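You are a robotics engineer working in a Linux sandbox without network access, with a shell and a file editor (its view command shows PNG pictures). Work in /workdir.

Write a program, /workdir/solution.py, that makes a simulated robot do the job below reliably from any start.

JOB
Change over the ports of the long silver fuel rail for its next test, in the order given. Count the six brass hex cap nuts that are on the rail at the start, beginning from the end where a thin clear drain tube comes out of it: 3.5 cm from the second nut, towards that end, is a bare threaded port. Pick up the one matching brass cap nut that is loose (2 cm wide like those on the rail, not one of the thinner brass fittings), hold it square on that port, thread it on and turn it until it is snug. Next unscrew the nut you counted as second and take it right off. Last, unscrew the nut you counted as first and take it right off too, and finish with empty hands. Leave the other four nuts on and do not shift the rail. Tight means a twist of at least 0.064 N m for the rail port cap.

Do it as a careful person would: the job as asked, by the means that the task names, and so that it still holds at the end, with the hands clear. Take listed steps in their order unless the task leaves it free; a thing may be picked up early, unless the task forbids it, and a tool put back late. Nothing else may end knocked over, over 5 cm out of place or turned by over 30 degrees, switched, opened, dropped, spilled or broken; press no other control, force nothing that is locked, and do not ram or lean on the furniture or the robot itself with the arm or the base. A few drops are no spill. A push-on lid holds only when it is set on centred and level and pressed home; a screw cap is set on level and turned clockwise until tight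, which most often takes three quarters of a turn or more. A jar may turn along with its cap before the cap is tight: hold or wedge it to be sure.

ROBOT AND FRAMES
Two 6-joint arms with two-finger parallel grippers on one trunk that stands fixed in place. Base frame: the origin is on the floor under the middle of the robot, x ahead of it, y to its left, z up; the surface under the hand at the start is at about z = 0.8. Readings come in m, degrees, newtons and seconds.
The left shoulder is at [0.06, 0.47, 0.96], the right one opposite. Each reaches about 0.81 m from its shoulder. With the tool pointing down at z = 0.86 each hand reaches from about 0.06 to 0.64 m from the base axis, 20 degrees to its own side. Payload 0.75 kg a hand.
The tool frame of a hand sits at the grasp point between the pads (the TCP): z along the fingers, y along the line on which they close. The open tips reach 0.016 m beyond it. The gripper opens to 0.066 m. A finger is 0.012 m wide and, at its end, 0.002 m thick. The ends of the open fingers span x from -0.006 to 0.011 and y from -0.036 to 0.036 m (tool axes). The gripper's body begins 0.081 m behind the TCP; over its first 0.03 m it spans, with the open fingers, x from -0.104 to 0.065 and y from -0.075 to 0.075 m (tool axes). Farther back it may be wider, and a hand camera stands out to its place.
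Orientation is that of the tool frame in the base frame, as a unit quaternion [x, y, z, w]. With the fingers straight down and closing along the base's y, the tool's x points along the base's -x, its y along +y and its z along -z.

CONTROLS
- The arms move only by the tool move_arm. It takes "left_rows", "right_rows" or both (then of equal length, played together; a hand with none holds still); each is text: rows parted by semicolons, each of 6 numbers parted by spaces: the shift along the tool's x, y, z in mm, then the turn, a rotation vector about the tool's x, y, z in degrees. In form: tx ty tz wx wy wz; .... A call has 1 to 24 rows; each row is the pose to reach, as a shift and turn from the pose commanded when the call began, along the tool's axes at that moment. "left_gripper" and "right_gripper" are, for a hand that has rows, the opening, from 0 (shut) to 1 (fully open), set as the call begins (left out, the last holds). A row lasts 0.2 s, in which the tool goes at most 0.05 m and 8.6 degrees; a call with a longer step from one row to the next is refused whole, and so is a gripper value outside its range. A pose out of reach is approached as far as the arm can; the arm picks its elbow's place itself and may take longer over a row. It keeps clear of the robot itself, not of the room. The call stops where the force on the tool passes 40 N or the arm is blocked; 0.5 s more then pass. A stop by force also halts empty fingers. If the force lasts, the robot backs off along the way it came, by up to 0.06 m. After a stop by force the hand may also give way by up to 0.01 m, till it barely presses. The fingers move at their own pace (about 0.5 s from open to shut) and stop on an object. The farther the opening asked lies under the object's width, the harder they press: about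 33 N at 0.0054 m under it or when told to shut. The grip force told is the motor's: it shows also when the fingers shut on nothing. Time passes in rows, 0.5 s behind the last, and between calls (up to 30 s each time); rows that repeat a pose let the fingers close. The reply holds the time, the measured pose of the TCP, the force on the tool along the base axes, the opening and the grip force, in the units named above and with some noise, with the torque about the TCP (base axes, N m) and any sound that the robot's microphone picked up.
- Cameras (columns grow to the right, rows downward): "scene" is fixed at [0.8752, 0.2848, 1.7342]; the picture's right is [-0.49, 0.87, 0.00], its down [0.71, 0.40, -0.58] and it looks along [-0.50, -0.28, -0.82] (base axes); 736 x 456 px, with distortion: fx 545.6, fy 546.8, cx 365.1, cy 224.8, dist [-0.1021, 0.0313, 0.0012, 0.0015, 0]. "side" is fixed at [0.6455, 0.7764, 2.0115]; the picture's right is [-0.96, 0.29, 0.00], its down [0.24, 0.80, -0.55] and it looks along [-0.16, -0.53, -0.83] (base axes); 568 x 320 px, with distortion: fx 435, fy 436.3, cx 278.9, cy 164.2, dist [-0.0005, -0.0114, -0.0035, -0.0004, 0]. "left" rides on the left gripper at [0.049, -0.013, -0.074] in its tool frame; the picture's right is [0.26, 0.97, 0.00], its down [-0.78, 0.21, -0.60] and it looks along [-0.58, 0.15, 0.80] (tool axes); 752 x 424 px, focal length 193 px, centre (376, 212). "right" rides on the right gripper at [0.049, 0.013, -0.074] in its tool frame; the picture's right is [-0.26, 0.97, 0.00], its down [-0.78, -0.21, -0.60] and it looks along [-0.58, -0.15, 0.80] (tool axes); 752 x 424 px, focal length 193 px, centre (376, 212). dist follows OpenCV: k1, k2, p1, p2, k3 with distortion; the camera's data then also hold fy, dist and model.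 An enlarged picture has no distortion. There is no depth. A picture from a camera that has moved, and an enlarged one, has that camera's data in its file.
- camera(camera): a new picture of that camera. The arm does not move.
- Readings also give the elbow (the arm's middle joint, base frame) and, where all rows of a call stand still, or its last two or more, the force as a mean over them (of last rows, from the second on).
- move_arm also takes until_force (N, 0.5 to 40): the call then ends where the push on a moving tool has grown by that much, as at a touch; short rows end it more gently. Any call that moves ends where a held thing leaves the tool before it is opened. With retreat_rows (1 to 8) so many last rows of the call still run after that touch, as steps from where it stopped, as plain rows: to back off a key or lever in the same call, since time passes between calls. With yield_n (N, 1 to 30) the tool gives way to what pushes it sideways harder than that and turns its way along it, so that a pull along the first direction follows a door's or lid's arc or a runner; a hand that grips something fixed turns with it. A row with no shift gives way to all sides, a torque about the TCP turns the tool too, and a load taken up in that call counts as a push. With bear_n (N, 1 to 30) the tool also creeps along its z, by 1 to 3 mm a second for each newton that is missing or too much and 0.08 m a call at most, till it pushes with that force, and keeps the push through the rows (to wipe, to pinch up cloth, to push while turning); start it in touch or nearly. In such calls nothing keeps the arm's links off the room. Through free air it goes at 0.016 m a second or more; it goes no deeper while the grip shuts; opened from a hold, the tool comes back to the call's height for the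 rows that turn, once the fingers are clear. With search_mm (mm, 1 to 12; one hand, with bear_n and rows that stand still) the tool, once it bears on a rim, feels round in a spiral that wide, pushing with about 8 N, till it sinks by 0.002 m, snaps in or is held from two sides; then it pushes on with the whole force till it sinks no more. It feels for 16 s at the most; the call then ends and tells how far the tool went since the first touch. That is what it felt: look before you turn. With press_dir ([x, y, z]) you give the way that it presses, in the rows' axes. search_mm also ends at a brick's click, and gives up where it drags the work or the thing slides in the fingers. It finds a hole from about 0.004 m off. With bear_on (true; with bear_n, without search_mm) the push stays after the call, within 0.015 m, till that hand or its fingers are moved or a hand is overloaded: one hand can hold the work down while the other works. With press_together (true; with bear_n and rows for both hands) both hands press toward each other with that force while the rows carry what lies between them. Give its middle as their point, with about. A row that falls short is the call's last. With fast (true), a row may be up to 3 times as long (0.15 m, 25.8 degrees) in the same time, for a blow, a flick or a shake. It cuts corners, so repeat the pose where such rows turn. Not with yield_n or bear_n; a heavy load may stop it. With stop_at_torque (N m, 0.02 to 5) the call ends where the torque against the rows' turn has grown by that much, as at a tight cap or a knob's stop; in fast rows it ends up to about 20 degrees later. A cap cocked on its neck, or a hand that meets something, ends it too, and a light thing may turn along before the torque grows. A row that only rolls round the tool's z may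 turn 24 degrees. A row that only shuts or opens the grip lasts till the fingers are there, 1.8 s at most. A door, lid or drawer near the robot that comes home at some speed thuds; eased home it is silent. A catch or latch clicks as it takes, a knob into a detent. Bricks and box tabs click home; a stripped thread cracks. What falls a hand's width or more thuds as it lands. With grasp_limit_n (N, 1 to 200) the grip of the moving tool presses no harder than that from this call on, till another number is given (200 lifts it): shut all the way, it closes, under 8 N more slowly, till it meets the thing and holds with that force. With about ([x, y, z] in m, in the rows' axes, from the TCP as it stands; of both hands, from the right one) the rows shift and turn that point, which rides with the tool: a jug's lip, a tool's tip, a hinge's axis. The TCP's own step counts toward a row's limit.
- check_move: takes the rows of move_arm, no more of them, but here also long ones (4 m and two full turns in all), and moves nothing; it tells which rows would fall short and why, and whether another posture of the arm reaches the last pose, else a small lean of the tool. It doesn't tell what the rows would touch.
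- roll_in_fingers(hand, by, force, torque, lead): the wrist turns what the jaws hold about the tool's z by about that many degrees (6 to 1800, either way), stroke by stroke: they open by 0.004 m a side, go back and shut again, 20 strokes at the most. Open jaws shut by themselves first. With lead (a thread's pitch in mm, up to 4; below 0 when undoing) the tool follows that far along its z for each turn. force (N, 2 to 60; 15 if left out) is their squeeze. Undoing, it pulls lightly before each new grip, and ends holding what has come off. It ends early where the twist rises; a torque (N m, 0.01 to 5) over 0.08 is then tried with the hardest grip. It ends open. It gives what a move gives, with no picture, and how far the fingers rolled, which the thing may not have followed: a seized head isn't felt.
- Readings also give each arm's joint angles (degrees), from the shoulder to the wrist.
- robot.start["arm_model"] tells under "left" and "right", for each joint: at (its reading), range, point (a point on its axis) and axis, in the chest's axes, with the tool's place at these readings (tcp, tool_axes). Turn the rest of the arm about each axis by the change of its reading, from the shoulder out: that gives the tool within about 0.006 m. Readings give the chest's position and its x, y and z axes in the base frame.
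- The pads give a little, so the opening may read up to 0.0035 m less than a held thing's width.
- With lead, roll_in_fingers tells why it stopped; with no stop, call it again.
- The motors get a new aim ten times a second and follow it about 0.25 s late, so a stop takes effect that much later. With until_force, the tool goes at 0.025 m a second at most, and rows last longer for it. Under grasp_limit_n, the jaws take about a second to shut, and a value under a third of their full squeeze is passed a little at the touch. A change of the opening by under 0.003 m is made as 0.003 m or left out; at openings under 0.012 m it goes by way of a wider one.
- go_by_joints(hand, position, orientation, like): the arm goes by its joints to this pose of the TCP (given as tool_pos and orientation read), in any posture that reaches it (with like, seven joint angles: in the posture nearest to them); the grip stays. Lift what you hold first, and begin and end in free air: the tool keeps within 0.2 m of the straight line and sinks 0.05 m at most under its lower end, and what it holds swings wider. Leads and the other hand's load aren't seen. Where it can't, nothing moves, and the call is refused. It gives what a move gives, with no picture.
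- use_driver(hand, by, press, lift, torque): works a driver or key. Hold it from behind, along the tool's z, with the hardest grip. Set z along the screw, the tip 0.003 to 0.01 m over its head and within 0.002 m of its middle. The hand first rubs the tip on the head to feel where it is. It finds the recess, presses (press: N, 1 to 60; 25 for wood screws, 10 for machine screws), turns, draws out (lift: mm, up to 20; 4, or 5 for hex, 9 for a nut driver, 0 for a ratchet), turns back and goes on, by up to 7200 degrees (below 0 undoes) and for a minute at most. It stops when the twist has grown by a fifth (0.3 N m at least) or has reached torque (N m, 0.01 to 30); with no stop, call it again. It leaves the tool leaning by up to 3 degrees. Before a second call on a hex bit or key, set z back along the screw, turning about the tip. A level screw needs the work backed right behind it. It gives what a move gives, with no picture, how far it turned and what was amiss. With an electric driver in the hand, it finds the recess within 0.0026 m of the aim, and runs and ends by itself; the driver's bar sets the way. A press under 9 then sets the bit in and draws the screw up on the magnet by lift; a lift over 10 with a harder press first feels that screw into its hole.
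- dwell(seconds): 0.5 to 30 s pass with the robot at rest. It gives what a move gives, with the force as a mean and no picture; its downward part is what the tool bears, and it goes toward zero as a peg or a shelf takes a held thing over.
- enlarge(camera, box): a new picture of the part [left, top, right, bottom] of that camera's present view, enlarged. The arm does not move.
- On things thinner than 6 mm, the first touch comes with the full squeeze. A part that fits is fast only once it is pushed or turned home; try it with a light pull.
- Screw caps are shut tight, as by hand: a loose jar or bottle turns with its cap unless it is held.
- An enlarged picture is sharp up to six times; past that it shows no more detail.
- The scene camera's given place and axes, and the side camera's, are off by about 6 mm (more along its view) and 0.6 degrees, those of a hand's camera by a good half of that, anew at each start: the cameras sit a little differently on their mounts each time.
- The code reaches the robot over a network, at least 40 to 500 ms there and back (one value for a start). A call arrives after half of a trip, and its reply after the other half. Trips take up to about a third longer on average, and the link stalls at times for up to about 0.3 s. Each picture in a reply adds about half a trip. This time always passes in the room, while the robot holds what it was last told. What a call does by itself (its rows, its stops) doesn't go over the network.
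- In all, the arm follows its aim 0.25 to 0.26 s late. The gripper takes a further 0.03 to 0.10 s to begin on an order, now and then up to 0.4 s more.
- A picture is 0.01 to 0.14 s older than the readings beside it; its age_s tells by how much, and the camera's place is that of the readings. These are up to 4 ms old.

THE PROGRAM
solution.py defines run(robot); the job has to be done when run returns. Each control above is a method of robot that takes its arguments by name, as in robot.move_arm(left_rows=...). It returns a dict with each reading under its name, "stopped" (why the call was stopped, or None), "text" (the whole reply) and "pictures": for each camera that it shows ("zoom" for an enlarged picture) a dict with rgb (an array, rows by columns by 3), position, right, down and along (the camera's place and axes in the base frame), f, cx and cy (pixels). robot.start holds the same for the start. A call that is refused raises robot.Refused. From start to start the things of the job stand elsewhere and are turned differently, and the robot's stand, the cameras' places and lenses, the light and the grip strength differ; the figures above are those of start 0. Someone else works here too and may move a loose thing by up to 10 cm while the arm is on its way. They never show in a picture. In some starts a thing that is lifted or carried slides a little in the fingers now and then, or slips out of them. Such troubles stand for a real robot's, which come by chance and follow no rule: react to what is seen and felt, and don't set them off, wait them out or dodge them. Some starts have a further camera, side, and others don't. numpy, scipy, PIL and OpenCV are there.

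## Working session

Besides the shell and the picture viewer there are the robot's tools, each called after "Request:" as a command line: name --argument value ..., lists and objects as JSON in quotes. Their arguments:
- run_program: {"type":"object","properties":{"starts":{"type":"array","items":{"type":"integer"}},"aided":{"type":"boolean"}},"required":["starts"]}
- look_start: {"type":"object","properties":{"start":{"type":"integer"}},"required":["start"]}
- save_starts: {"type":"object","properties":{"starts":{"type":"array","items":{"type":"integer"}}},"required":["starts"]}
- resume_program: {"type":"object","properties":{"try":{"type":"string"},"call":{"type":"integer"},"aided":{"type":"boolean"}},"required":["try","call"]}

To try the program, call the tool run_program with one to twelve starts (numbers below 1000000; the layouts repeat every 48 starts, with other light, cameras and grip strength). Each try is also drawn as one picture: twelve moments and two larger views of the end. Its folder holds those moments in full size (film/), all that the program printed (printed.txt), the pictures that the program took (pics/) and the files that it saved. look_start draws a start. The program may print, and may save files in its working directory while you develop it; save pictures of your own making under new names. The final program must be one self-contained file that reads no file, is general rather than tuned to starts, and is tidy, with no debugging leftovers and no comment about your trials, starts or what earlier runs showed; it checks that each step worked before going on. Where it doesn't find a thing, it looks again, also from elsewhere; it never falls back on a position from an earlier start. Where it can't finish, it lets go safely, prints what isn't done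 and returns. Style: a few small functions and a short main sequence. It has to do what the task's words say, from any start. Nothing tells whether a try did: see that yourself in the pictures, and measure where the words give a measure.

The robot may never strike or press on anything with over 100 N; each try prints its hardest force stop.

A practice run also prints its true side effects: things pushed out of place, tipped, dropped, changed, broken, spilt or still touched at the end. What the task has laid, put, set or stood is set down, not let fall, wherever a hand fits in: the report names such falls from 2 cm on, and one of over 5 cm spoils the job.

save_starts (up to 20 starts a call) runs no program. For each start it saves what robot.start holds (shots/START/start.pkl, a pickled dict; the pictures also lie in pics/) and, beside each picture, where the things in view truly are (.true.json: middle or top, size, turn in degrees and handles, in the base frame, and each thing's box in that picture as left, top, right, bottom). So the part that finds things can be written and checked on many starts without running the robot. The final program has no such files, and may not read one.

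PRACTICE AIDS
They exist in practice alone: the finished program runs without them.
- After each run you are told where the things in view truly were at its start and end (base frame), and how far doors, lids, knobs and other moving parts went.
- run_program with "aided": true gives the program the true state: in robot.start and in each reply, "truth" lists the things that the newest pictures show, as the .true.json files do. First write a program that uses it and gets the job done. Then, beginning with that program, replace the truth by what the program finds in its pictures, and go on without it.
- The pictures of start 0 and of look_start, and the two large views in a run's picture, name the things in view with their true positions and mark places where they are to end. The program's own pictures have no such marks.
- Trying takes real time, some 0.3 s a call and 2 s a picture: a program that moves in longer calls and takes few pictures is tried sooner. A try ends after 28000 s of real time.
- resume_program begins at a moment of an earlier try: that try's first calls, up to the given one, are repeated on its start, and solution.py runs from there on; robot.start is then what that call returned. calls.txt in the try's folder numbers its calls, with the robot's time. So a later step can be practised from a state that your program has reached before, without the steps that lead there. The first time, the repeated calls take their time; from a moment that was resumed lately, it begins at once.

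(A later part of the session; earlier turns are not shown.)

```bash
cd /workdir; cat src/e_find.py src/f_job.py dev/trace.py
```

```text
# ---------------------------------------------------------------- finding things

def overviews(robot):
    """Fresh views from the fixed cameras."""
    for name in ("scene", "side"):
        if name in robot.start["pictures"]:
            yield name, View.of(robot.camera(camera=name)["pictures"][name])


def find_rail(robot):
    for _, view in overviews(robot):
        pose = nut_row(view)
        if pose is not None:
            return Rail(pose)
    raise Unfinished("the rail was not found")


def registered(view, rail):
    """The shift that brings a view's rail onto the known one."""
    seen = nut_row(view)
    return frame() if seen is None else frame(pos=(rail.seat(PORT) - Rail(seen).seat(PORT))[:3, 3])


def find_cap(robot, rail):
    for name, view in overviews(robot):
        shift = registered(view, rail)
        spots = view.at_height(brass_spots(view), TABLE + 14 * MM)
        for spot in sorted(spots, key=lambda p: np.linalg.norm(p - rail.seat(PORT)[:3, 3])):
            if rail.hides(apply(shift, spot), view.eye) or np.linalg.norm(spot - rail.seat(PORT)[:3, 3]) > 0.5:
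                continue
            guess = frame(pos=[*spot[:2], TABLE])
            score, nut = fit(enlarged(robot, name, view, spot, 30 * MM), Nut, guess, 8 * MM, give=1)
            if score > 0.5:
                middle = view.at_height(view.pixels(apply(nut, Nut.middle)), TABLE + Nut.middle[2])
                return shift @ frame(spin(heading(nut[:3, 0]) * UP), middle - Nut.middle)
    raise Unfinished("the loose cap nut was not found")


def spot(hand, guess, radius=45 * MM):
    """From high above, find the standing nut nearest to a guess."""
    middle = apply(guess, Nut.middle)
    view = hand.look(middle, radius + 20 * MM).aimed(middle, radius + 20 * MM, 2 * MM)
    offsets = view.at_height(brass_spots(view), middle[2]) - middle
    for offset in sorted(offsets, key=np.linalg.norm)[:3]:
        with suppress(Unfinished):
            return hand.level(hand.see(frame(pos=offset) @ guess, 14 * MM))
    raise Unfinished(f"the {hand.side} hand does not see the nut")


def sight_rail(hand, rail, along):
    """Move the rail's frame to where this hand sees one of its nuts."""
    rail.pose = frame(pos=(spot(hand, rail.seat(along)) - rail.seat(along))[:3, 3]) @ rail.pose


def free_places(robot, rail, near):
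    """Places of bare mat, the roomy and near ones first."""
    _, view = next(overviews(robot))
    view = View(view.rgb, view.lens, registered(view, rail) @ view.pose)
    grain, steps = 3 * MM, np.arange(-130, 131)
    grid = np.dstack([*np.meshgrid(steps, steps), 0 * np.outer(steps, steps)]) * grain + [*near[:2], TABLE]
    light = cv2.GaussianBlur(np.log(sample(view.rgb, view.pixels(grid)).min(2) + np.float32(10)), (0, 0), 1)
    bare = (light > np.percentile(light, 85) - 0.45) & (cv2.morphologyEx(light, cv2.MORPH_GRADIENT, None) < 0.1)
    room = cv2.distanceTransform(np.pad(bare, 1).astype(np.uint8), cv2.DIST_L2, 5)[1:-1:5, 1:-1:5] * grain
    places, room = grid[::5, ::5][room > 30 * MM], room[room > 30 * MM]
    return places[np.argsort(np.linalg.norm(places - near, axis=1) - 6 * np.minimum(room, 55 * MM))]


# ---------------------------------------------------------------- handling a nut

def hover(hand, nut, azimuth, lean):
    """Go high over a nut, leaning enough for the camera to see it past the fingers."""
    hand.travel(grasp(nut, azimuth, max(lean, 22)))


def line_up(hand, nut, azimuth, lean, height=0.0):
    """By sight, bring the open fingers round a nut, or that high above it. Returns the nut's pose."""
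    for slack in np.linspace(1, 2.5, 8):
        nut = hand.see(nut, 7 * MM)
        goal = raised(grasp(nut, azimuth, lean), height)
        miss = (goal - hand.pose)[:3, 3] @ spin(azimuth * UP) / MM
        if np.all(np.abs(miss) < slack * np.array([1.3, 0.9, 1.8])) and np.linalg.norm(
                turn_of(goal @ inverse(hand.pose))) < 1.6 * slack:
            return nut
        hand.go(goal)
    raise Unfinished("the fingers could not be lined up with the nut")


def lower(hand, goal, beyond=8 * MM):
    """Let a held nut down towards a goal until something bears it. Returns whether something did."""
    hand.go(raised(goal, min((hand.pose - goal)[2, 3], 8 * MM)), 8 * MM)
    free = hand.strain()[2]
    for _ in range(12):
        hand.go(raised(goal, (hand.pose - goal)[2, 3] - 3 * MM), 2 * MM)
        if hand.strain()[2] < free - 6 * MM:
            return True
        if (goal - hand.pose)[2, 3] > beyond:
            break
    return False


class Wrench:
    """A hand that swings about the axis of a nut on the rail. A leaning hand's readings stray along
    the swing, so it first goes over the arc and notes where the nut appears from each side."""

    def __init__(self, hands, rail, along):
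        hand, lean, arc = best_stance(hands, rail, along)
        clear_for(hand, hands)
        hand.grip(OPEN)
        hover(hand, rail.seat(along), np.mean(arc), lean)
        sight_rail(hand, rail, along)
        self.hand, self.lean, self.arc = best_stance([hand], rail, along)
        self.marks, self.track = np.linspace(*self.arc, 5 if self.lean else 2), [rail.seat(along)]
        self.azimuth = np.mean(self.arc)
        hand.go(raised(grasp(self.track[0], self.azimuth, self.lean), ABOVE + 10 * MM))
        self.nut = hand.level(hand.see(self.track.pop(), 12 * MM))
        for mark in self.marks:
            hand.follow([raised(grasp(self.nut, a, self.lean), ABOVE) for a in self.sweep(mark)])
            self.nut = hand.see(self.nut, 12 * MM)
            self.track.append(self.nut)
        line_up(hand, self.nut, self.azimuth, self.lean, ABOVE)
        hand.go(self.pose_at(self.azimuth), 8 * MM)

    def sweep(self, azimuth):
        start, self.azimuth = self.azimuth, azimuth
        return np.linspace(start, azimuth, int(abs(azimuth - start) / 6) + 2)[1:]

    def nut_at(self, azimuth):
        k = min(np.interp(azimuth, self.marks, range(len(self.marks))), len(self.marks) - 1.001)
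        return blend(*self.track[int(k):int(k) + 2], k % 1)

    def pose_at(self, azimuth):
        return grasp(self.nut_at(azimuth), azimuth, self.lean)

    def take_hold(self, way, force):
        """Open, swing back against the way of turning, and grip two flats."""
        back = self.arc[way < 0]
        start = across_flats(self.nut, back + 28 * way)
        if np.ptp(self.arc) - abs(start - back) < 20:
            start = back
        self.hand.grip(OPEN)
        self.hand.follow([self.pose_at(a) for a in self.sweep(start)])
        guess = frame(self.nut[:3, :3], self.nut_at(start)[:3, 3])
        self.nut = line_up(self.hand, guess, start, self.lean)
        self.track = frame(pos=(self.nut - guess)[:3, 3]) @ self.track
        self.hand.grip(0, force)
        if not self.hand.holds():
            raise Unfinished("the fingers missed the nut")

    def turn(self, by, push=0.0):
        """Swing the gripping hand by up to that many degrees; returns how far it and the nut went."""
        hand, start, before = self.hand, self.azimuth, self.hand.pose
        held = inverse(self.pose_at(start)) @ frame(pos=-hand.strain() - push * UP) @ before
        hand.follow([self.pose_at(a) @ held for a in self.sweep(np.clip(start + by, *self.arc))])
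        guess = hand.pose @ inverse(before) @ self.nut
        self.nut = hand.see(guess, 5 * MM)
        swung = turn_of(hand.pose @ inverse(before))[2]
        return swung, swung + wrap(turn_of(self.nut @ inverse(guess))[2], 60)


def clear_for(hand, hands):
    for other in hands:
        if other is not hand and np.linalg.norm((other.pose - other.home)[:3, 3]) > 0.05:
            other.travel(other.home)


def pick_up(robot, hands, rail):
    """Take the loose cap with a lean that also suits the port. Returns the hand, lean and cap's pose in it."""
    cap = find_cap(robot, rail)
    for lean, hand in product(LEANS, hands):
        out = across_flats(cap, heading(cap[:3, 3] - hand.chain.shoulder))
        sides = [a for a in (out, out - 60, out + 60) if can_hold(hand, rail, grasp(cap, a, lean))]
        if sides and np.ptp(free_arc(hand, rail, PORT, lean)) > 45:
            break
    else:
        raise Unfinished("no hand can bring the cap nut to the port")
    clear_for(hand, hands)
    hand.grip(OPEN)
    hover(hand, cap, sides[0], lean)
    cap = spot(hand, cap)
    azimuth = across_flats(cap, sides[0])
    hand.go(raised(grasp(cap, azimuth, lean), 80 * MM))
    cap = hand.level(hand.see(cap, 12 * MM))
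    for height in (ABOVE, 0):
        hand.go(raised(grasp(cap, azimuth, lean), height), 8 * MM)
        cap = line_up(hand, cap, across_flats(cap, azimuth), lean, height)
    hand.grip(0, 30)
    held = inverse(hand.pose) @ cap
    hand.go(raised(hand.pose, 30 * MM), 8 * MM)
    return hand, lean, inverse(hand.pose) @ hand.see(hand.pose @ held, 7 * MM)


def set_on_port(hand, rail, lean, held):
    azimuth = np.mean(free_arc(hand, rail, PORT, lean))
    hover(hand, rail.seat(NUTS[1]), azimuth, lean)
    sight_rail(hand, rail, NUTS[1])
    port = rail.seat(PORT)

    def over(height):
        tool = inverse(held)
        return frame(spin((azimuth + 90 - heading(tool[:3, 1])) * UP), port[:3, 3] + height * UP) @ tool

    hand.go(over(45 * MM))
    port = hand.level(hand.see(port, 12 * MM, Port, [(Nut, hand.pose @ held)], 3))
    hand.go(over(18 * MM), 8 * MM)
    for _ in range(8):
        held = inverse(hand.pose) @ hand.see(hand.pose @ held, 5 * MM)
        with suppress(Unfinished):
            print('PORT again', (hand.see(port, 4 * MM, Port, [(Nut, hand.pose @ held)], 0.3) - port)[:3, 3] * 1000)
        if np.linalg.norm((over(0) - hand.pose)[:2, 3]) < 0.7 * MM:
            break
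        hand.go(over(16 * MM))
    lower(hand, over(3 * MM), 4 * MM)
    cap = hand.see(hand.pose @ held, 5 * MM)
    print('SEATED', (cap - port)[:3, 3] * 1000, np.degrees(cap[:2, 2]))
    if (cap - port)[2, 3] > 6 * MM:
        raise Unfinished("the cap nut did not go onto the port")
    hand.relax()
    hand.grip(OPEN)
    hand.go(raised(hand.pose, 35 * MM), 8 * MM)


def tighten(hands, rail):
    wrench, total = Wrench(hands, rail, PORT), 0
    while total < 1500:
        wrench.take_hold(-1, 20)
        lag = 0
        while wrench.azimuth > wrench.arc[0]:
            swung, turned = wrench.turn(-21, 3 * MM)
            total, lag = total - swung, lag + turned - swung
            print('TURN', round(total), round(lag, 1))
            if lag > 8:
                wrench.hand.relax()
                wrench.hand.grip(OPEN)
                wrench.hand.go(raised(wrench.hand.pose, 35 * MM), 8 * MM)
                return
        wrench.hand.relax()
    raise Unfinished("the cap nut did not come tight")


def take_off(robot, hands, rail, along):
    wrench, total = Wrench(hands, rail, along), 0
    hand = wrench.hand
    while total < 1500:
        wrench.take_hold(1, 28)
        total += wrench.turn(180)[1]
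        print('TURN', round(total))
        if total > 700:
            held, seated = inverse(hand.pose) @ wrench.nut, wrench.nut
            for _ in range(2):
                hand.go(raised(seated @ inverse(held), 6 * MM), 3 * MM)
            if (hand.see(hand.pose @ held, 7 * MM) - seated)[2, 3] > 3 * MM:
                hand.go(raised(seated @ inverse(held), 30 * MM), 4 * MM)
                return set_down(robot, hand, rail, wrench.lean, held)
        hand.relax()
    raise Unfinished("the nut did not come off")


def set_down(robot, hand, rail, lean, held):
    held = inverse(hand.pose) @ hand.see(hand.pose @ held, 7 * MM)
    for place, aside in product(free_places(robot, rail, hand.pose[:3, 3]), (0, 35, -35)):
        azimuth = heading(place - hand.chain.shoulder) + aside
        goal = grasp(frame(pos=place), azimuth, lean)
        if can_hold(hand, rail, goal):
            break
    hand.travel(goal)
    hand.go(raised(goal, 25 * MM))
    held = inverse(hand.pose) @ hand.see(hand.pose @ held, 7 * MM)
    print('LOWER', lower(hand, raised(goal, 4 * MM), 20 * MM))
    nut = hand.pose @ held
    hand.relax()
    hand.grip(30 * MM)
    hand.go(raised(hand.pose, 35 * MM), 8 * MM)
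    hand.see(nut, 10 * MM)


def run(robot):
    hands = [Hand(robot, side) for side in ("left", "right")]
    rail = find_rail(robot)
    hand, lean, held = pick_up(robot, hands, rail)
    set_on_port(hand, rail, lean, held)
    tighten(hands, rail)
    take_off(robot, hands, rail, NUTS[1])
    take_off(robot, hands, rail, NUTS[0])
    clear_for(None, hands)


# ======== development tracing (not part of the final program)
import pickle,time,functools
np.set_printoptions(precision=1,suppress=True,linewidth=200)
def extra(r):
    return [l for l in r['text'].split('\n') if l and not l.startswith(('left_','right_','chest','time_s')) and 'joints allow' not in l]
def ps(P):
    return '%s tilt %s yaw %.1f'%(P[:3,3]*1000,np.degrees(P[:2,2]),wrap(heading(P[:3,0]),60))
NCALL=[0]
class Counted:
    def __init__(s,robot): s.r=robot;s.Refused=robot.Refused;s.start=robot.start
    def __getattr__(s,n):
        f=getattr(s.r,n)
        def g(**k):
            NCALL[0]+=1;r=f(**k);s.last=r;return r
        return g
_fit=fit
def fit(view,shape,guess,reach,screens=(),give=5.0,size=17*MM):
    q,P=_fit(view,shape,guess,reach,screens,give,size)
    name=getattr(shape,'__name__','Fingers')
    im=view.rgb[...,::-1].copy();e=seen_edges(view,shape,P,screens)
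    if len(e):
        for p in drawn(view,e,P)[0]: cv2.circle(im,tuple(int(np.clip(round(x),-9999,9999)) for x in p),1,(0,255,0),-1)
    cv2.imwrite('ov%04d.jpg'%NCALL[0],im,[cv2.IMWRITE_JPEG_QUALITY,70])
    tool=''
    if screens:
        T=inverse(screens[0][1])@P;tool='tool %s ax %s'%(T[:3,3]*1000,np.degrees(np.arcsin(T[:2,2])))
    print('%4d   fit %s %.2f'%(NCALL[0],name,q),ps(P),'d',(P-guess)[:3,3]*1000,tool)
    return q,P
_note=Hand.note
def note(h,r):
    _note(h,r);k=h.side
    if hasattr(h,'angles'):
        print('%4d %s t%.0f'%(NCALL[0],k[0],r['time_s']),h.pose[:3,3]*1000,'az %.0f'%(heading(h.pose[:3,1])-90),'strain',h.strain()*1000,'F',r[k+'_ft_force'],'Tz',r[k+'_torque'][2],'w %.1f'%(h.width*1000),r[k+'_grasp_force'],r['stopped'] or '',extra(r) or '')
Hand.note=note
def traced(f):
    @functools.wraps(f)
    def g(*a,**k):
        print('>>',f.__qualname__,[round(float(x),3) for x in a if isinstance(x,(int,float))]);r=f(*a,**k)
        if f.__name__=='best_stance': print('<< STANCE',r[0].side,r[1],np.round(r[2]))
        return r
    return g
for _n in 'best_stance find_cap spot line_up lower pick_up set_on_port tighten take_off set_down'.split():
    if _n in globals(): globals()[_n]=traced(globals()[_n])
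Wrench.take_hold=traced(Wrench.take_hold)
_run=run
import builtins
LOGF=open('log.txt','w')
def print(*a):
    builtins.print(*a,file=LOGF,flush=True)
def run(robot):
    t=time.time()
    try: _run(Counted(robot))
    finally: builtins.print('REAL %.0f s'%(time.time()-t))
```

```bash
cd /workdir; cat dev/e10.py; cut -c1-220 runs/013_start28/log.txt | head -120; ls runs/013_start28
```

```text
def run(robot):
    hands = [Hand(robot, side) for side in ("left", "right")]
    h=hands[0];az=-40;R=spin(az*UP)
    for lean in (0,45):
        def at(b,z=.93):
            p=frame(tool_axes(az,lean),[0,0,z]);w=apply(p,h.chain.wrist);dz=w[2]-h.chain.shoulder[2]
            r=np.sqrt((h.chain.span*np.cos(np.radians(b)))**2-dz**2)
            p[:2,3]=(h.chain.shoulder+r*R[:,0]-w)[:2];return p
        h.travel(at(36));h.go(at(36))
        for b in (30,24,20,17,14,11,8,5,8,11,14,17,20,24,30):
            h.go(at(b));print('###',lean,b,np.array(h.reply['left_ft_force'])@R,'STOP' if h.reply['stopped'] else '',(h.pose-at(b))[:3,3]@R*1000)
    h.travel(h.home)
   2 l t3 [ 351.6  469.5 1042.3] az 0 strain [ 0.3 -0.4  0.3] F [14.1, -0.4, 4.6] Tz 0.02 w 65.9 0.0  
   3   fit Fingers 0.99 [ 352.8  470.3 1043.4] tilt [-1.6 -0. ] yaw 0.4 d [1.2 0.8 1.1] 
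   5 r t7 [ 351.2 -469.4 1042.5] az -0 strain [0.3 0.3 0.2] F [11.8, 2.1, 4.5] Tz -0.02 w 65.9 0.0  
   6   fit Fingers 0.99 [ 352.2 -468.6 1043.5] tilt [-1.4 -0.1] yaw 0.1 d [1.  0.8 1. ] 
   7 l t9 [410.1 178.6 994.4] az -40 strain [-58.2 290.5  48.2] F [-13.9, 11.1, -4.4] Tz 0.04 w 65.9 0.1  
   8 l t11 [412.4 171.9 932.9] az -40 strain [-0.4  2.5 -2.9] F [3.1, -2.2, 5.8] Tz 0.0 w 65.9 0.0  
   9 l t12 [442.1 155.1 927.5] az -40 strain [-2.3 -1.8 -0.4] F [-17.8, 12.8, -3.9] Tz 0.03 w 65.9 0.0  
### 0 30 [-21.9  -1.6  -3.9]  [-1.2  4.6 -2.5]
  10 l t14 [461.4 130.2 930. ] az -40 strain [-0.4 -0.7 -0.4] F [-19.4, 16.6, -4.8] Tz -0.03 w 65.9 0.1  
### 0 24 [-25.5   0.2  -4.8]  [-0.8 -2.1  0. ]
  11 l t15 [477.2 120.9 930.1] az -40 strain [-1.5 -1.  -0.5] F [-22.0, 18.3, -5.3] Tz 0.03 w 65.9 0.1  
### 0 20 [-28.6  -0.1  -5.3]  [0.7 0.9 0.1]
  12 l t16 [482.7 113.7 929.2] az -40 strain [-0.  -0.8  0.3] F [-22.8, 19.2, -5.7] Tz -0.05 w 65.9 0.1  
### 0 17 [-29.8   0.1  -5.7]  [-1.  -1.1 -0.8]
  13 l t17 [491.2 107.8 930.6] az -40 strain [-0.3 -0.5 -0.3] F [-25.2, 20.8, -6.3] Tz 0.06 w 65.9 0.0  
### 0 14 [-32.7  -0.3  -6.3]  [ 0.4 -0.1  0.6]
  14 l t18 [497.  103.5 929.8] az -40 strain [-0.8 -0.4 -0.1] F [-26.1, 21.9, -7.9] Tz 0.03 w 65.9 0.0  
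### 0 11 [-34.1  -0.   -7.9]  [ 0.5  0.3 -0.2]
  15 l t19 [500.5  99.2 930. ] az -40 strain [-0.7  0.4 -0.1] F [-25.5, 21.7, -6.1] Tz -0.02 w 65.9 0.0  
### 0 8 [-33.5   0.2  -6.1]  [ 0.4 -0.7  0. ]
  16 l t20 [503.2  97.6 929.7] az -40 strain [-0.5  0.5  0.2] F [-23.2, 19.1, -5.1] Tz 0.04 w 65.9 0.1  
### 0 5 [-30.   -0.3  -5.1]  [-0.2 -0.2 -0.3]
  17 l t21 [502.1 100.9 931.1] az -40 strain [-1.9 -0.4 -0.9] F [27.9, -24.1, 3.2] Tz 0.05 w 65.9 0.2  
### 0 8 [36.9 -0.5  3.2]  [0.6 1.6 1.1]
  18 l t22 [496.  102.5 930.7] az -40 strain [-1.5  0.7 -1.6] F [29.4, -24.9, 4.6] Tz -0.05 w 65.9 0.1  
### 0 11 [38.5 -0.2  4.6]  [ 0.3 -1.1  0.7]
  19 l t23 [491.8 109.3 913.6] az -40 strain [-2.4 -0.5 14.8] F [29.7, -25.3, 2.9] Tz 0.02 w 65.9 0.0  
### 0 14 [39.  -0.3  2.9]  [ -0.1   1.4 -16.4]
  20 l t24 [484.8 113.6 930.3] az -40 strain [-3.  -0.2 14.5] F [26.5, -22.1, 3.6] Tz -0.02 w 65.9 0.0  
### 0 17 [34.5  0.1  3.6]  [0.6 0.2 0.3]
  21 l t25 [476.6 119.9 930.9] az -40 strain [-3.5  0.5 13.6] F [25.2, -20.7, 3.4] Tz 0.0 w 65.9 0.0  
### 0 20 [32.6  0.3  3.4]  [ 0.9 -0.2  0.9]
  22 l t27 [463.3 130.8 930.3] az -40 strain [-3.4  1.  13.3] F [23.0, -19.1, 3.0] Tz 0.03 w 65.9 0.1  
### 0 24 [29.9  0.2  3. ]  [ 0.3 -0.4  0.3]
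  23 l t28 [440.4 152.6 930.5] az -40 strain [-3.7 -0.8 12.8] F [18.5, -16.9, 0.9] Tz 0.06 w 65.9 0.0  
### 0 30 [25.  -1.1  0.9]  [-0.9  1.6  0.5]
  24 l t30 [ 440.7  154.5 1000.1] az -40 strain [-4.  -2.7 12.7] F [1.8, -1.4, -7.6] Tz 0.04 w 65.9 0.0  
  25 l t32 [534.6  73.9 972.2] az -40 strain [-97.9  77.9  40.6] F [17.6, -14.4, 0.7] Tz -0.05 w 65.9 0.0  
  26 l t33 [535.9  71.6 934.7] az -40 strain [-2.2  0.7 -4.7] F [3.5, -2.3, 6.1] Tz -0.05 w 65.9 0.1  
  27 l t34 [558.7  50.6 926.6] az -40 strain [-0.1 -0.3 -1.3] F [-17.7, 15.4, -1.3] Tz -0.01 w 65.9 0.0  
### 45 30 [-23.5   0.4  -1.3]  [-2.3 -0.5 -3.4]
  28 l t36 [583.   31.3 928.8] az -40 strain [ 0.2 -1.  -0.1] F [-20.9, 16.5, -1.0] Tz -0.01 w 65.9 0.0  
### 45 24 [-26.6  -0.8  -1. ]  [-0.7  0.3 -1.2]
  29 l t37 [594.   19.4 930.2] az -40 strain [ 1.9 -0.1 -0.3] F [-23.0, 18.5, -2.3] Tz -0.01 w 65.9 0.0  
### 45 20 [-29.5  -0.6  -2.3]  [-0.8 -1.8  0.2]
  30 l t38 [604.5  13.6 929.8] az -40 strain [ 1.  -0.1 -0.1] F [-25.0, 21.9, -2.1] Tz -0.04 w 65.9 0.1  
### 45 17 [-33.2   0.7  -2.1]  [ 0.8  0.6 -0.2]
  31 l t39 [609.8   7.8 930.2] az -40 strain [ 1.3  0.2 -0.3] F [-26.5, 23.1, -2.7] Tz -0.02 w 65.9 0.0  
### 45 14 [-35.1   0.7  -2.7]  [-0.1 -0.5  0.2]
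  32 l t40 [615.5   3.1 928.9] az -40 strain [1.4 0.8 0.8] F [-28.2, 22.5, -3.4] Tz 0.05 w 65.9 0.1  
### 45 11 [-36.1  -0.9  -3.4]  [ 0.3 -0.4 -1.1]
  33 l t41 [619.8   0.7 929.8] az -40 strain [1.2 0.3 1. ] F [-26.9, 21.3, -2.6] Tz 0.04 w 65.9 0.0  
### 45 8 [-34.3  -1.   -2.6]  [-0.2  0.5 -0.2]
  34 l t42 [621.8  -1.6 927.6] az -40 strain [ 1.7 -0.2  3.4] F [-21.5, 17.9, -0.8] Tz -0.04 w 65.9 0.1  
### 45 5 [-28.   -0.1  -0.8]  [-0.8  0.  -2.4]
  35 l t43 [621.8  -3.  930.5] az -40 strain [-0.5  3.   2.9] F [22.9, -20.5, -1.7] Tz -0.03 w 65.9 0.0  
### 45 8 [30.7 -1.  -1.7]  [ 3.7 -1.   0.5]
  36 l t44 [616.8   4.5 934.8] az -40 strain [-1.7  2.1 -1.9] F [28.8, -24.7, 1.2] Tz 0.02 w 65.9 0.0  
### 45 11 [37.9 -0.4  1.2]  [0.4 1.5 4.8]
  37 l t46 [607.9   7.8 909.4] az -40 strain [ 0.6  2.4 18.7] F [-10.7, 10.4, -2.9] Tz -0.01 w 65.9 0.0 stopped in row 1 (left hand): the force on the tool passed its limit at 40 N (the readings are from after the stop);
### 45 14 [-14.9   1.1  -2.9] STOP [ -1.6  -1.7 -20.6]
  38 l t47 [605.5  14.9 909.6] az -40 strain [-1.9 -1.2 20.4] F [28.9, -23.9, -1.1] Tz -0.03 w 65.9 0.0  ['stops so far: 1, the hardest at 40 N']
### 45 17 [37.5  0.3 -1.1]  [  0.7   2.2 -20.4]
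  39 l t48 [594.2  19.3 930.8] az -40 strain [-0.4 -0.3 19.6] F [26.8, -21.3, -0.8] Tz 0.0 w 65.9 0.1  ['stops so far: 1, the hardest at 40 N']
### 45 20 [34.2  0.9 -0.8]  [-0.5 -1.7  0.8]
  40 l t50 [585.4  31.6 930.2] az -40 strain [-2.5 -1.2 19.4] F [24.3, -20.1, -0.8] Tz 0.0 w 65.9 0.1  ['stops so far: 1, the hardest at 40 N']
### 45 24 [31.5  0.2 -0.8]  [1.  2.1 0.2]
  41 l t51 [558.6  48.9 931.9] az -40 strain [-0.3 -0.6 17.5] F [19.9, -16.6, -2.9] Tz 0.0 w 65.9 0.1  ['stops so far: 1, the hardest at 40 N']
### 45 30 [25.9  0.1 -2.9]  [-1.3 -1.9  1.9]
  42 l t52 [557.7  46.2 996.7] az -40 strain [ 0.6  2.1 20.8] F [-1.4, -0.1, -9.2] Tz 0.0 w 65.9 0.0  ['stops so far: 1, the hardest at 40 N']
  43 l t54 [ 354.4  468.6 1042. ] az -0 strain [ 203.9 -420.3  -24.5] F [14.6, -1.1, 3.6] Tz -0.01 w 65.9 0.1  ['stops so far: 1, the hardest at 40 N']
calls.txt
film
film.png
log.txt
ov0003.jpg
ov0006.jpg
pics
printed.txt
solution.py
```

View /workdir/start0/pics/000_scene.png

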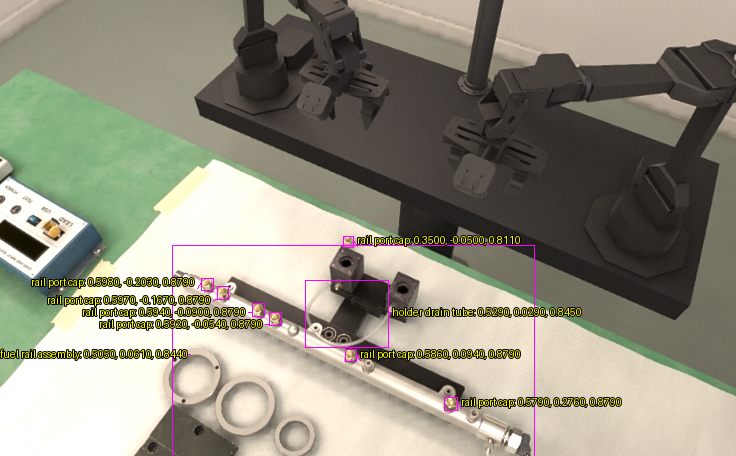

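```bash
cd /workdir; grep -v '###' runs/013_start19/log.txt | cut -c1-200 | sed -n 5,60p; sed -n 15,22p runs/013_start28/calls.txt | cut -c1-400
```

```text
   7 l t9 [410.3 178.4 993.8] az -40 strain [-57.9 290.5  49. ] F [-13.5, 12.5, -5.7] Tz -0.04 w 65.9 0.1  
   8 l t11 [413.3 173.7 933.8] az -40 strain [-1.   0.8 -3.8] F [3.5, -2.6, 6.8] Tz -0.02 w 65.9 0.1  
   9 l t13 [438.2 152.3 925. ] az -40 strain [ 1.1 -0.5  1.2] F [-15.7, 12.7, -3.8] Tz -0.02 w 65.9 0.2  
  10 l t14 [464.2 131.4 930.7] az -40 strain [ 0.5 -0.4  0.5] F [-20.2, 15.1, -4.8] Tz 0.01 w 65.9 0.0  
  11 l t15 [476.6 120.5 930.2] az -40 strain [ 0.2 -0.2  0.3] F [-21.5, 18.2, -5.8] Tz -0.06 w 65.9 0.1  
  12 l t16 [484.4 113.6 930. ] az -40 strain [0.2 0.3 0.3] F [-23.8, 18.3, -5.6] Tz 0.01 w 65.9 0.0  
  13 l t17 [491.7 108.8 930.3] az -40 strain [-0.3 -0.2 -0. ] F [-24.7, 19.4, -6.4] Tz 0.03 w 65.9 0.1  
  14 l t18 [497.3 103.2 930.1] az -40 strain [-0.9  0.3 -0.1] F [-25.6, 21.0, -6.1] Tz -0.03 w 65.9 0.1  
  15 l t19 [499.7 100.8 930.2] az -40 strain [ 0.2 -0.3 -0.3] F [-25.0, 21.6, -6.8] Tz -0.05 w 65.9 0.0  
  16 l t20 [504.2  97.3 930.7] az -40 strain [-0.2  0.2 -1. ] F [-20.3, 16.5, -4.7] Tz 0.02 w 65.9 0.0  
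  17 l t22 [502.2 100.4 930.4] az -40 strain [-1.6 -0.  -1.4] F [22.0, -17.9, 1.8] Tz 0.02 w 65.9 0.0  
  18 l t23 [496.6 102.5 931.2] az -40 strain [-1.5  1.2 -2.6] F [29.0, -23.4, 5.2] Tz -0.04 w 65.9 0.0  
  19 l t24 [491.2 107.7 929.5] az -40 strain [-1.5  1.8 -2.1] F [27.2, -23.1, 3.8] Tz 0.01 w 65.9 0.0  
  20 l t25 [484.5 114.5 930.1] az -40 strain [-1.7  1.3 -2.2] F [25.0, -21.7, 3.5] Tz 0.05 w 65.9 0.0  
  21 l t26 [476.8 120.6 929.6] az -40 strain [-2.1  1.5 -1.8] F [24.5, -19.8, 3.3] Tz -0.01 w 65.9 0.1  
  22 l t27 [462.3 132.3 930.2] az -40 strain [-0.8  0.7 -2. ] F [22.3, -17.7, 2.4] Tz -0.03 w 65.9 0.0  
  23 l t28 [441.3 150.7 929.3] az -40 strain [-1.8  0.9 -1.3] F [16.7, -15.1, 1.1] Tz 0.04 w 65.9 0.0  
  24 l t30 [440.7 152.2 998.2] az -40 strain [-1.2 -0.6  0.5] F [-1.9, 1.1, -8.7] Tz 0.02 w 65.9 0.0  
  25 l t32 [534.3  72.4 972.2] az -40 strain [-94.8  79.2  26.5] F [17.4, -13.9, 0.2] Tz 0.03 w 65.9 0.0  
  26 l t33 [533.9  73.  932.4] az -40 strain [ 0.  -0.5 -2.4] F [3.7, -2.2, 7.0] Tz 0.03 w 65.9 0.1  
  27 l t35 [560.2  50.1 927.6] az -40 strain [ 0.8 -0.9  0. ] F [-16.8, 14.8, -0.9] Tz 0.01 w 65.9 0.1  
  28 l t36 [583.6  30.4 928.6] az -40 strain [ 0.8 -0.5  1.4] F [-21.2, 16.3, -2.3] Tz 0.01 w 65.9 0.1  
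  29 l t37 [596.   20.8 929.6] az -40 strain [ 0.8 -0.9  1.8] F [-22.8, 17.3, -2.6] Tz 0.02 w 65.9 0.0  
  30 l t38 [603.9  13.3 929.6] az -40 strain [ 0.7 -0.4  2.2] F [-24.5, 20.7, -2.4] Tz -0.01 w 65.9 0.1  
  31 l t40 [610.9   7.6 930.1] az -40 strain [0.2 0.2 2.1] F [-27.9, 22.6, -3.3] Tz 0.03 w 65.9 0.0  
  32 l t41 [615.1   4.9 930. ] az -40 strain [ 0.9 -0.9  2.1] F [-27.9, 21.9, -3.5] Tz 0.05 w 65.9 0.1  
  33 l t42 [620.4   0.  930.5] az -40 strain [ 0.4 -0.6  1.6] F [-25.8, 22.0, -3.3] Tz -0.04 w 65.9 0.1  
  34 l t43 [622.3  -1.9 929.3] az -40 strain [ 0.6 -0.6  2.3] F [-21.5, 19.6, -1.6] Tz -0.07 w 65.9 0.1  
  35 l t44 [620.3   0.1 931.8] az -40 strain [ 0.2 -0.4  0.5] F [23.8, -20.4, -1.6] Tz 0.0 w 65.9 0.0  
  36 l t45 [615.9   3.7 931.5] az -40 strain [ 0.1 -0.3 -1. ] F [30.2, -26.2, 1.5] Tz -0.04 w 65.9 0.0  
  37 l t46 [610.3   8.9 910.1] az -40 strain [ 0.2 -1.  18.9] F [29.9, -24.4, -0.3] Tz -0.01 w 65.9 0.1  
  38 l t48 [603.9  13.4 930.3] az -40 strain [ 0.1 -0.6 18.6] F [28.3, -23.4, 0.1] Tz -0.02 w 65.9 0.2  
  39 l t49 [596.   20.8 930.9] az -40 strain [ 0.1 -1.  17.7] F [25.2, -21.7, -0.3] Tz 0.03 w 65.9 0.2  
  40 l t50 [583.4  31.2 931. ] az -40 strain [ 0.3 -1.4 16.7] F [23.2, -19.0, -1.3] Tz 0.03 w 65.9 0.2  
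  41 l t51 [562.6  48.4 930.4] az -40 strain [-1.3 -0.1 16.3] F [19.2, -15.6, -1.0] Tz -0.08 w 65.9 0.1  
  42 l t53 [562.   49.5 998.3] az -40 strain [-0.7 -1.2 18. ] F [-1.0, 1.2, -8.8] Tz -0.02 w 65.9 0.0  
  43 l t55 [ 354.6  468.6 1043.3] az -0 strain [ 206.7 -420.3  -27. ] F [13.7, -0.3, 4.2] Tz -0.04 w 65.9 0.0  
15 18.8 s move_arm
16 19.8 s move_arm
17 20.8 s move_arm
18 21.8 s move_arm
19 23.3 s move_arm
20 24.4 s move_arm
21 25.4 s move_arm
22 26.6 s move_arm
```

```bash
cd /workdir; cat dev/e9.py; cut -c1-200 runs/012_start28/log.txt | sed -n 30,110p
```

```text
def run(robot):
    hands = [Hand(robot, side) for side in ("left", "right")]
    rail = find_rail(robot)
    hand, lean, held = pick_up(robot, hands, rail)
    azimuth = np.mean(free_arc(hand, rail, PORT, lean))
    hover(hand, rail.seat(NUTS[1]), azimuth, lean)
    sight_rail(hand, rail, NUTS[1])
    port = rail.seat(PORT)
    def over(height,d=(0,0)):
        tool = inverse(held)
        return frame(spin((azimuth + 90 - heading(tool[:3, 1])) * UP), port[:3, 3] + np.r_[d,height]*MM) @ tool
    hand.go(over(45))
    port = hand.level(hand.see(port, 12 * MM, Port, [(Nut, hand.pose @ held)], 3))
    def rep(tag):
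        nonlocal held
        cap=hand.see(hand.pose @ held, 5 * MM);held=inverse(hand.pose)@cap
        p2=port
        with suppress(Unfinished): p2=hand.see(port, 3 * MM, Port, [(Nut, cap)], 0.3)
        print('###',tag,(cap-port)[:3,3]*1000,(cap-p2)[:3,3]*1000,'tilt',np.degrees(cap[:2,2]),'strain',hand.strain()*1000,'held',held[:3,3]*1000)
        return (cap-port)[2,3]*1000
    hand.go(over(18),8*MM);rep('18')
    played=False
    for d in ((0,0),(0,0),(0,0),(.7,0),(0,.7),(-1.2,0),(0,-1.2)):
        hand.go(over(13.5,d),3*MM)
        for _ in range(6):
            if np.linalg.norm((over(0,d) - hand.pose)[:2, 3]) < 0.5 * MM: break
            hand.go(over(min(12.5,(hand.pose-over(0))[2,3]*1000),d))
        rep('hover')
        hand.go(over(7,d),2*MM);z=rep('down')
        hand.go(over(z-4,d),2*MM);z=rep('down2')
        if z<6 and not played:
            played=True;hand.relax()
            for e in ((6,0),(-12,0),(6,6),(0,-12),(0,6)):
                hand.go(frame(pos=np.r_[e,0]*MM)@hand.pose);rep('play %s'%(e,))
        hand.relax()
    for d in ((2,0),(0,2.5),(-2,-1)):
        hand.go(over(14,d),3*MM);hand.go(over(12,d));rep('pre search')
        hand.command([hand.aim]*2,bear_n=3,search_mm=4,press_dir=(-hand.pose[2,:3]).tolist());print('###',extra(hand.reply),hand.reply['time_s'])
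        rep('searched');hand.take_stock();hand.aim=hand.chain.pose(hand.angles+hand.lead)
        for _ in range(3): hand.go(over(16),3*MM)
        rep('up')cut: runs/012_start28/log.txt: No such file or directory
```

```bash
cd /workdir; cat dev/t3.py; cat dev/truth.py; grep -n "def true_rail" -A14 dev/dbg.py; ls runs/012_start28 | head; grep '###' runs/012_start28/printed.txt | cut -c1-190 | head -50
```

```text
import sys,pickle,time,glob;sys.path.insert(0,'dev')
for f in sorted(glob.glob('src/[a-d]_*.py')): exec(open(f).read())
from truth import truth
class R: pass
for s in map(int,sys.argv[1:]):
    r=R();r.start=pickle.load(open(f'shots/{s}/start.pkl','rb'));on,loose,_=truth(s)
    rail=Rail(frame(spin(heading(on[-1]-on[0])*UP),np.r_[on[0][:2],.8]))
    H=[Hand(r,k) for k in('left','right')];t=time.time()
    for name,nut,sp in (('cap',frame(pos=loose-.011*UP),None),('port',rail.seat(PORT),PORT),('n2',rail.seat(NUTS[1]),NUTS[1]),('n1',rail.seat(0),0)):
        print(s,'%4s'%name,' | '.join(' '.join('%3d'%(5*len(free_arc(h,rail,nut,l,sp))-5) for l in (0,10,20,30,35,40,45,50,55,60)) for h in H))
print(time.time()-t,H[0].chain.span)
import pickle,json,glob,numpy as np,os
def truth(s):
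    th={}
    for f in glob.glob(f'/workdir/shots/{s}/pics/*.true.json'):
        for t in json.load(open(f))['things']:
            th[(t['name'],tuple(t.get('centre',t.get('top',[]))))]=t
    caps=np.array([k[1] for k in th if k[0]=='rail port cap'])
    rail=[t for k,t in th.items() if k[0].startswith('fuel')][0]
    on=caps[caps[:,2]>0.85]; loose=caps[caps[:,2]<0.85]
    flip=abs(rail['yaw'])>90
    on=on[np.argsort(on[:,1]*(1 if flip else -1))]
    return on,loose[0] if len(loose) else None,rail
if __name__=='__main__':
    S=[];L=[]
    for s in range(48):
        if not os.path.exists(f'/workdir/shots/{s}'): continue
        on,loose,rail=truth(s)
        u=on[-1]-on[0];u/=np.linalg.norm(u);v=np.cross([0,0,1],u)
        S.append((on-on[0])@u)
        port=on[1]-0.035*u
        out=[]
        for p in (loose,port,on[1],on[0]):
            out.append('L%.3f R%.3f'%tuple(np.hypot(p[0]-.06,p[1]-y) for y in(.47,-.47)))
        print(s,int(rail['yaw']),' | '.join(out),np.round([(loose-on[0])@u,(loose-on[0])@v],3),np.round([(rail['centre']-on[0])@u,(rail['centre']-on[0])@v],3))
    print(np.mean(S,0),np.std(S,0))
24:def true_rail(robot):
25-    loose,on,port=true_layout(robot)
26-    return Rail(frame(spin(heading(on[-1]-on[0])*UP),np.r_[on[0][:2],.8])),loose
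27-def truth_near(robot,p):
28-    r=robot.camera(camera='scene')
29-    for t in r['truth']:
30-        if t['name']=='rail port cap' and np.linalg.norm((t['centre']-p)[:2])<.02: print('   TRUTH',{k:v for k,v in t.items() if k not in('name','size')})
31-import time
32-class Timed:
33-    def __init__(s,robot):
34-        s.r=robot;s.T={};s.Refused=robot.Refused;s.start=dict(robot.start);s.t0=time.time()
35-        print('start keys',[k for k in s.start if not k.startswith(('left','right'))],list(s.start['pictures']))
36-        s.start['pictures']=dict(s.start['pictures'])
37-    def need(s,*cams):
38-        for c in cams:
calls.txt
film
film.png
ov0003.jpg
ov0006.jpg
ov0009.jpg
ov0010.jpg
ov0014.jpg
ov0016.jpg
ov0018.jpg
### 18 [ 0.7 -0.3 16.4] [ 1.6 -0.6 15.8] tilt [0.8 0.8] strain [-0.7  0.1 -0.9] held [ 9.   0.  20.8]
### hover [-1.3  0.   2.9] [-0.3  0.2  3. ] tilt [-0.2  0.1] strain [-0.9  2.7  8.3] held [ 8.8  0.1 20.7]
### down [-1.2  0.4  2.7] [-0.2  0.2  2.9] tilt [0.1 0.1] strain [ 0.2  2.4 12.6] held [ 8.8  0.1 20.7]
### down2 [-0.6  0.   2.6] [-0.2  0.1  2.9] tilt [0.2 0.1] strain [0.7 2.3 8.8] held [ 8.8  0.  20.5]
### play (6, 0) [-1.5  0.4  2.9] [-0.3  0.2  3. ] tilt [-0.2  0.1] strain [-0.  0.  0.] held [10.2 -0.  17.3]
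### play (-12, 0) [-2.1 -0.1  6.9] [-0.4 -0.   6.9] tilt [-0.4  0.3] strain [-0.  0.  0.] held [ 9.6  0.  17.9]
### play (6, 6) [-1.4  0.5  2.9] [-0.  -0.   3.1] tilt [0.6 0.2] strain [5.  5.4 3.9] held [ 9.6 -0.  17.9]
### play (0, -12) [-0.9 -0.   3. ] [-0.2 -0.1  3.2] tilt [ 1.  -0.2] strain [-0.  0.  0.] held [ 9.9 -0.  17.5]
### play (0, 6) [-2.4  1.1  5.9] [-0.6  0.6  6. ] tilt [0.1 0.4] strain [-0.  0.  0.] held [ 9.9  0.  17.4]
### hover [-1.1  0.2  5.8] [ 0.  -0.   6.2] tilt [1. 0.] strain [ 4.6 -2.  -3.1] held [ 9.9  0.  17.4]
### down [-0.9  0.4  3. ] [-0.1  0.   3.2] tilt [ 1.3 -0.2] strain [ 5.1 -2.4  0.9] held [ 9.9  0.  17.5]
### down2 [-1.2 -0.2  6.7] [ 0.1 -0.1  6.6] tilt [-0.1 -0.3] strain [ 6.4 -2.1 -6.9] held [ 9.9  0.1 17.5]
### hover [-0.9  0.5  2.5] [-0.3  0.2  2.9] tilt [0.1 0.1] strain [ 1.8  3.4 11.4] held [ 9.7 -0.  17. ]
### down [-1.   0.6  2.8] [-0.3  0.2  2.9] tilt [ 0.  -0.1] strain [ 0. -0.  0.] held [ 9.7 -0.  17. ]
### down2 [-0.9  0.5  2.8] [-0.3  0.2  3. ] tilt [0.1 0.1] strain [-0.  0.  0.] held [ 9.7 -0.  17. ]
### hover [ 0.9  0.4 15.5] [ 0.7 -0.3 15.8] tilt [-0.9  0.3] strain [-0.  0.  0.] held [ 9.6  0.  17.1]
### down [ 1.5 -1.   8.6] [ 2.4 -1.9  9.2] tilt [ 3.1 -3.2] strain [-1.1  1.4 -1. ] held [10.1  0.1 16. ]
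### down2 [ 0.6 -3.  10. ] [ 3.  -2.4  9.8] tilt [ 0.2 -0.1] strain [-1.1  4.4 -6.4] held [10.2  0.1 16. ]
### hover [-0.7 -0.1 14.1] [ 1.9  0.4 14.1] tilt [ 2.4 -1.5] strain [ 0.1  1.1 -3.5] held [10.5  0.1 15.3]
### down [ 0.1 -1.9 10.5] [ 3.5 -0.6  9.8] tilt [-0.   0.4] strain [ 0.2  3.5 -7.1] held [10.5  0.1 15.4]
### down2 [ 0.1 -2.1 10.7] [ 3.7 -0.6  9.8] tilt [-0.4  1. ] strain [  0.2   6.  -11.1] held [10.5  0.1 15.4]
### hover [-1.4 -0.4 10.7] [1.7 1.4 9.9] tilt [ 0.4 -0.2] strain [-1.4  1.5  3.2] held [10.6  0.1 15.3]
### down [-1.1 -0.1 10.2] [2.3 1.  9.8] tilt [ 0.1 -0.2] strain [-1.4  1.6 -0.1] held [10.6  0.1 15.3]
### down2 [-0.6 -0.7 10.2] [3.  0.5 9.7] tilt [0.2 0.2] strain [-2.   2.3 -4.1] held [10.6  0.1 15.3]
### hover [-0.9 -1.1 10.2] [ 2.7 -0.1  9.6] tilt [0.3 0.1] strain [3.7 5.6 1.3] held [10.6  0.1 15.3]
### down [ 0.8 -1.6 10.2] [ 4.  -0.6  9.7] tilt [ 0.3 -0. ] strain [ 2.8  6.  -1.9] held [10.6  0.1 15.3]
### down2 [ 1.6 -2.6 10. ] [ 5.  -1.1  9.5] tilt [ 1.6 -0.4] strain [ 0.9  7.4 -5.5] held [10.7  0.  14.9]
### pre search [ 0.4 -1.5 10.9] [4.5 0.5 9.8] tilt [ 0.3 -0. ] strain [1.2 4.7 4.2] held [10.6  0.1 15. ]
### ['the left tool went since the first touch: [0.0001, 0.0014, 0.0]', 'stops so far: 11, the hardest at 40 N'] 172.1
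### searched [ 1.1 -1.2 11.3] [ 1.1 -1.2 11.3] tilt [-1.2  0.9] strain [1.  4.1 3.9] held [10.8 -0.  14.8]
### up [-3.3 -3.  10.5] [ 0.9 -0.9  9.7] tilt [ 0.6 -0.3] strain [10.1  7.8 16.1] held [10.7 -0.  14.9]
### pre search [-3.3 -1.7 10.5] [1.2 0.6 9.7] tilt [0.8 0.1] strain [16.5 17.3 21. ] held [10.7  0.  14.9]
### ['the left tool went since the first touch: [0.0024, 0.0021, 0.0001]', 'stops so far: 11, the hardest at 40 N'] 200.5
### searched [ 0.  -0.3 11.1] [ 0.  -0.3 11.1] tilt [-1.   0.7] strain [13.9 15.7 20.5] held [10.7  0.  14.8]
### up [-3.9 -1.  10.8] [-0.2  0.9  9.8] tilt [ 1.  -0.9] strain [ 6.3  5.4 15.8] held [10.7  0.  14.8]
### pre search [-5.  -1.6  5.4] [-5.  -1.6  5.4] tilt [ 0.6 -0.4] strain [11.6  6.6 28.8] held [10.6  0.1 14.9]
### ['the left tool went since the first touch: [0.0001, 0.0, -0.0001]', 'stops so far: 12, the hardest at 40 N', 'stopped in row 2 (left hand): the force on the tool passed its limit at 40 
### searched [-5.  -2.   4.1] [-5.  -2.   4.1] tilt [-0.4  0.6] strain [-0.  0.  0.] held [10.7  0.  14.8]
### up [ 0.2 -0.5 12.9] [ 4.2  1.3 11.5] tilt [-0.3  0.3] strain [1.  1.6 8.4] held [10.7  0.1 14.8]
```

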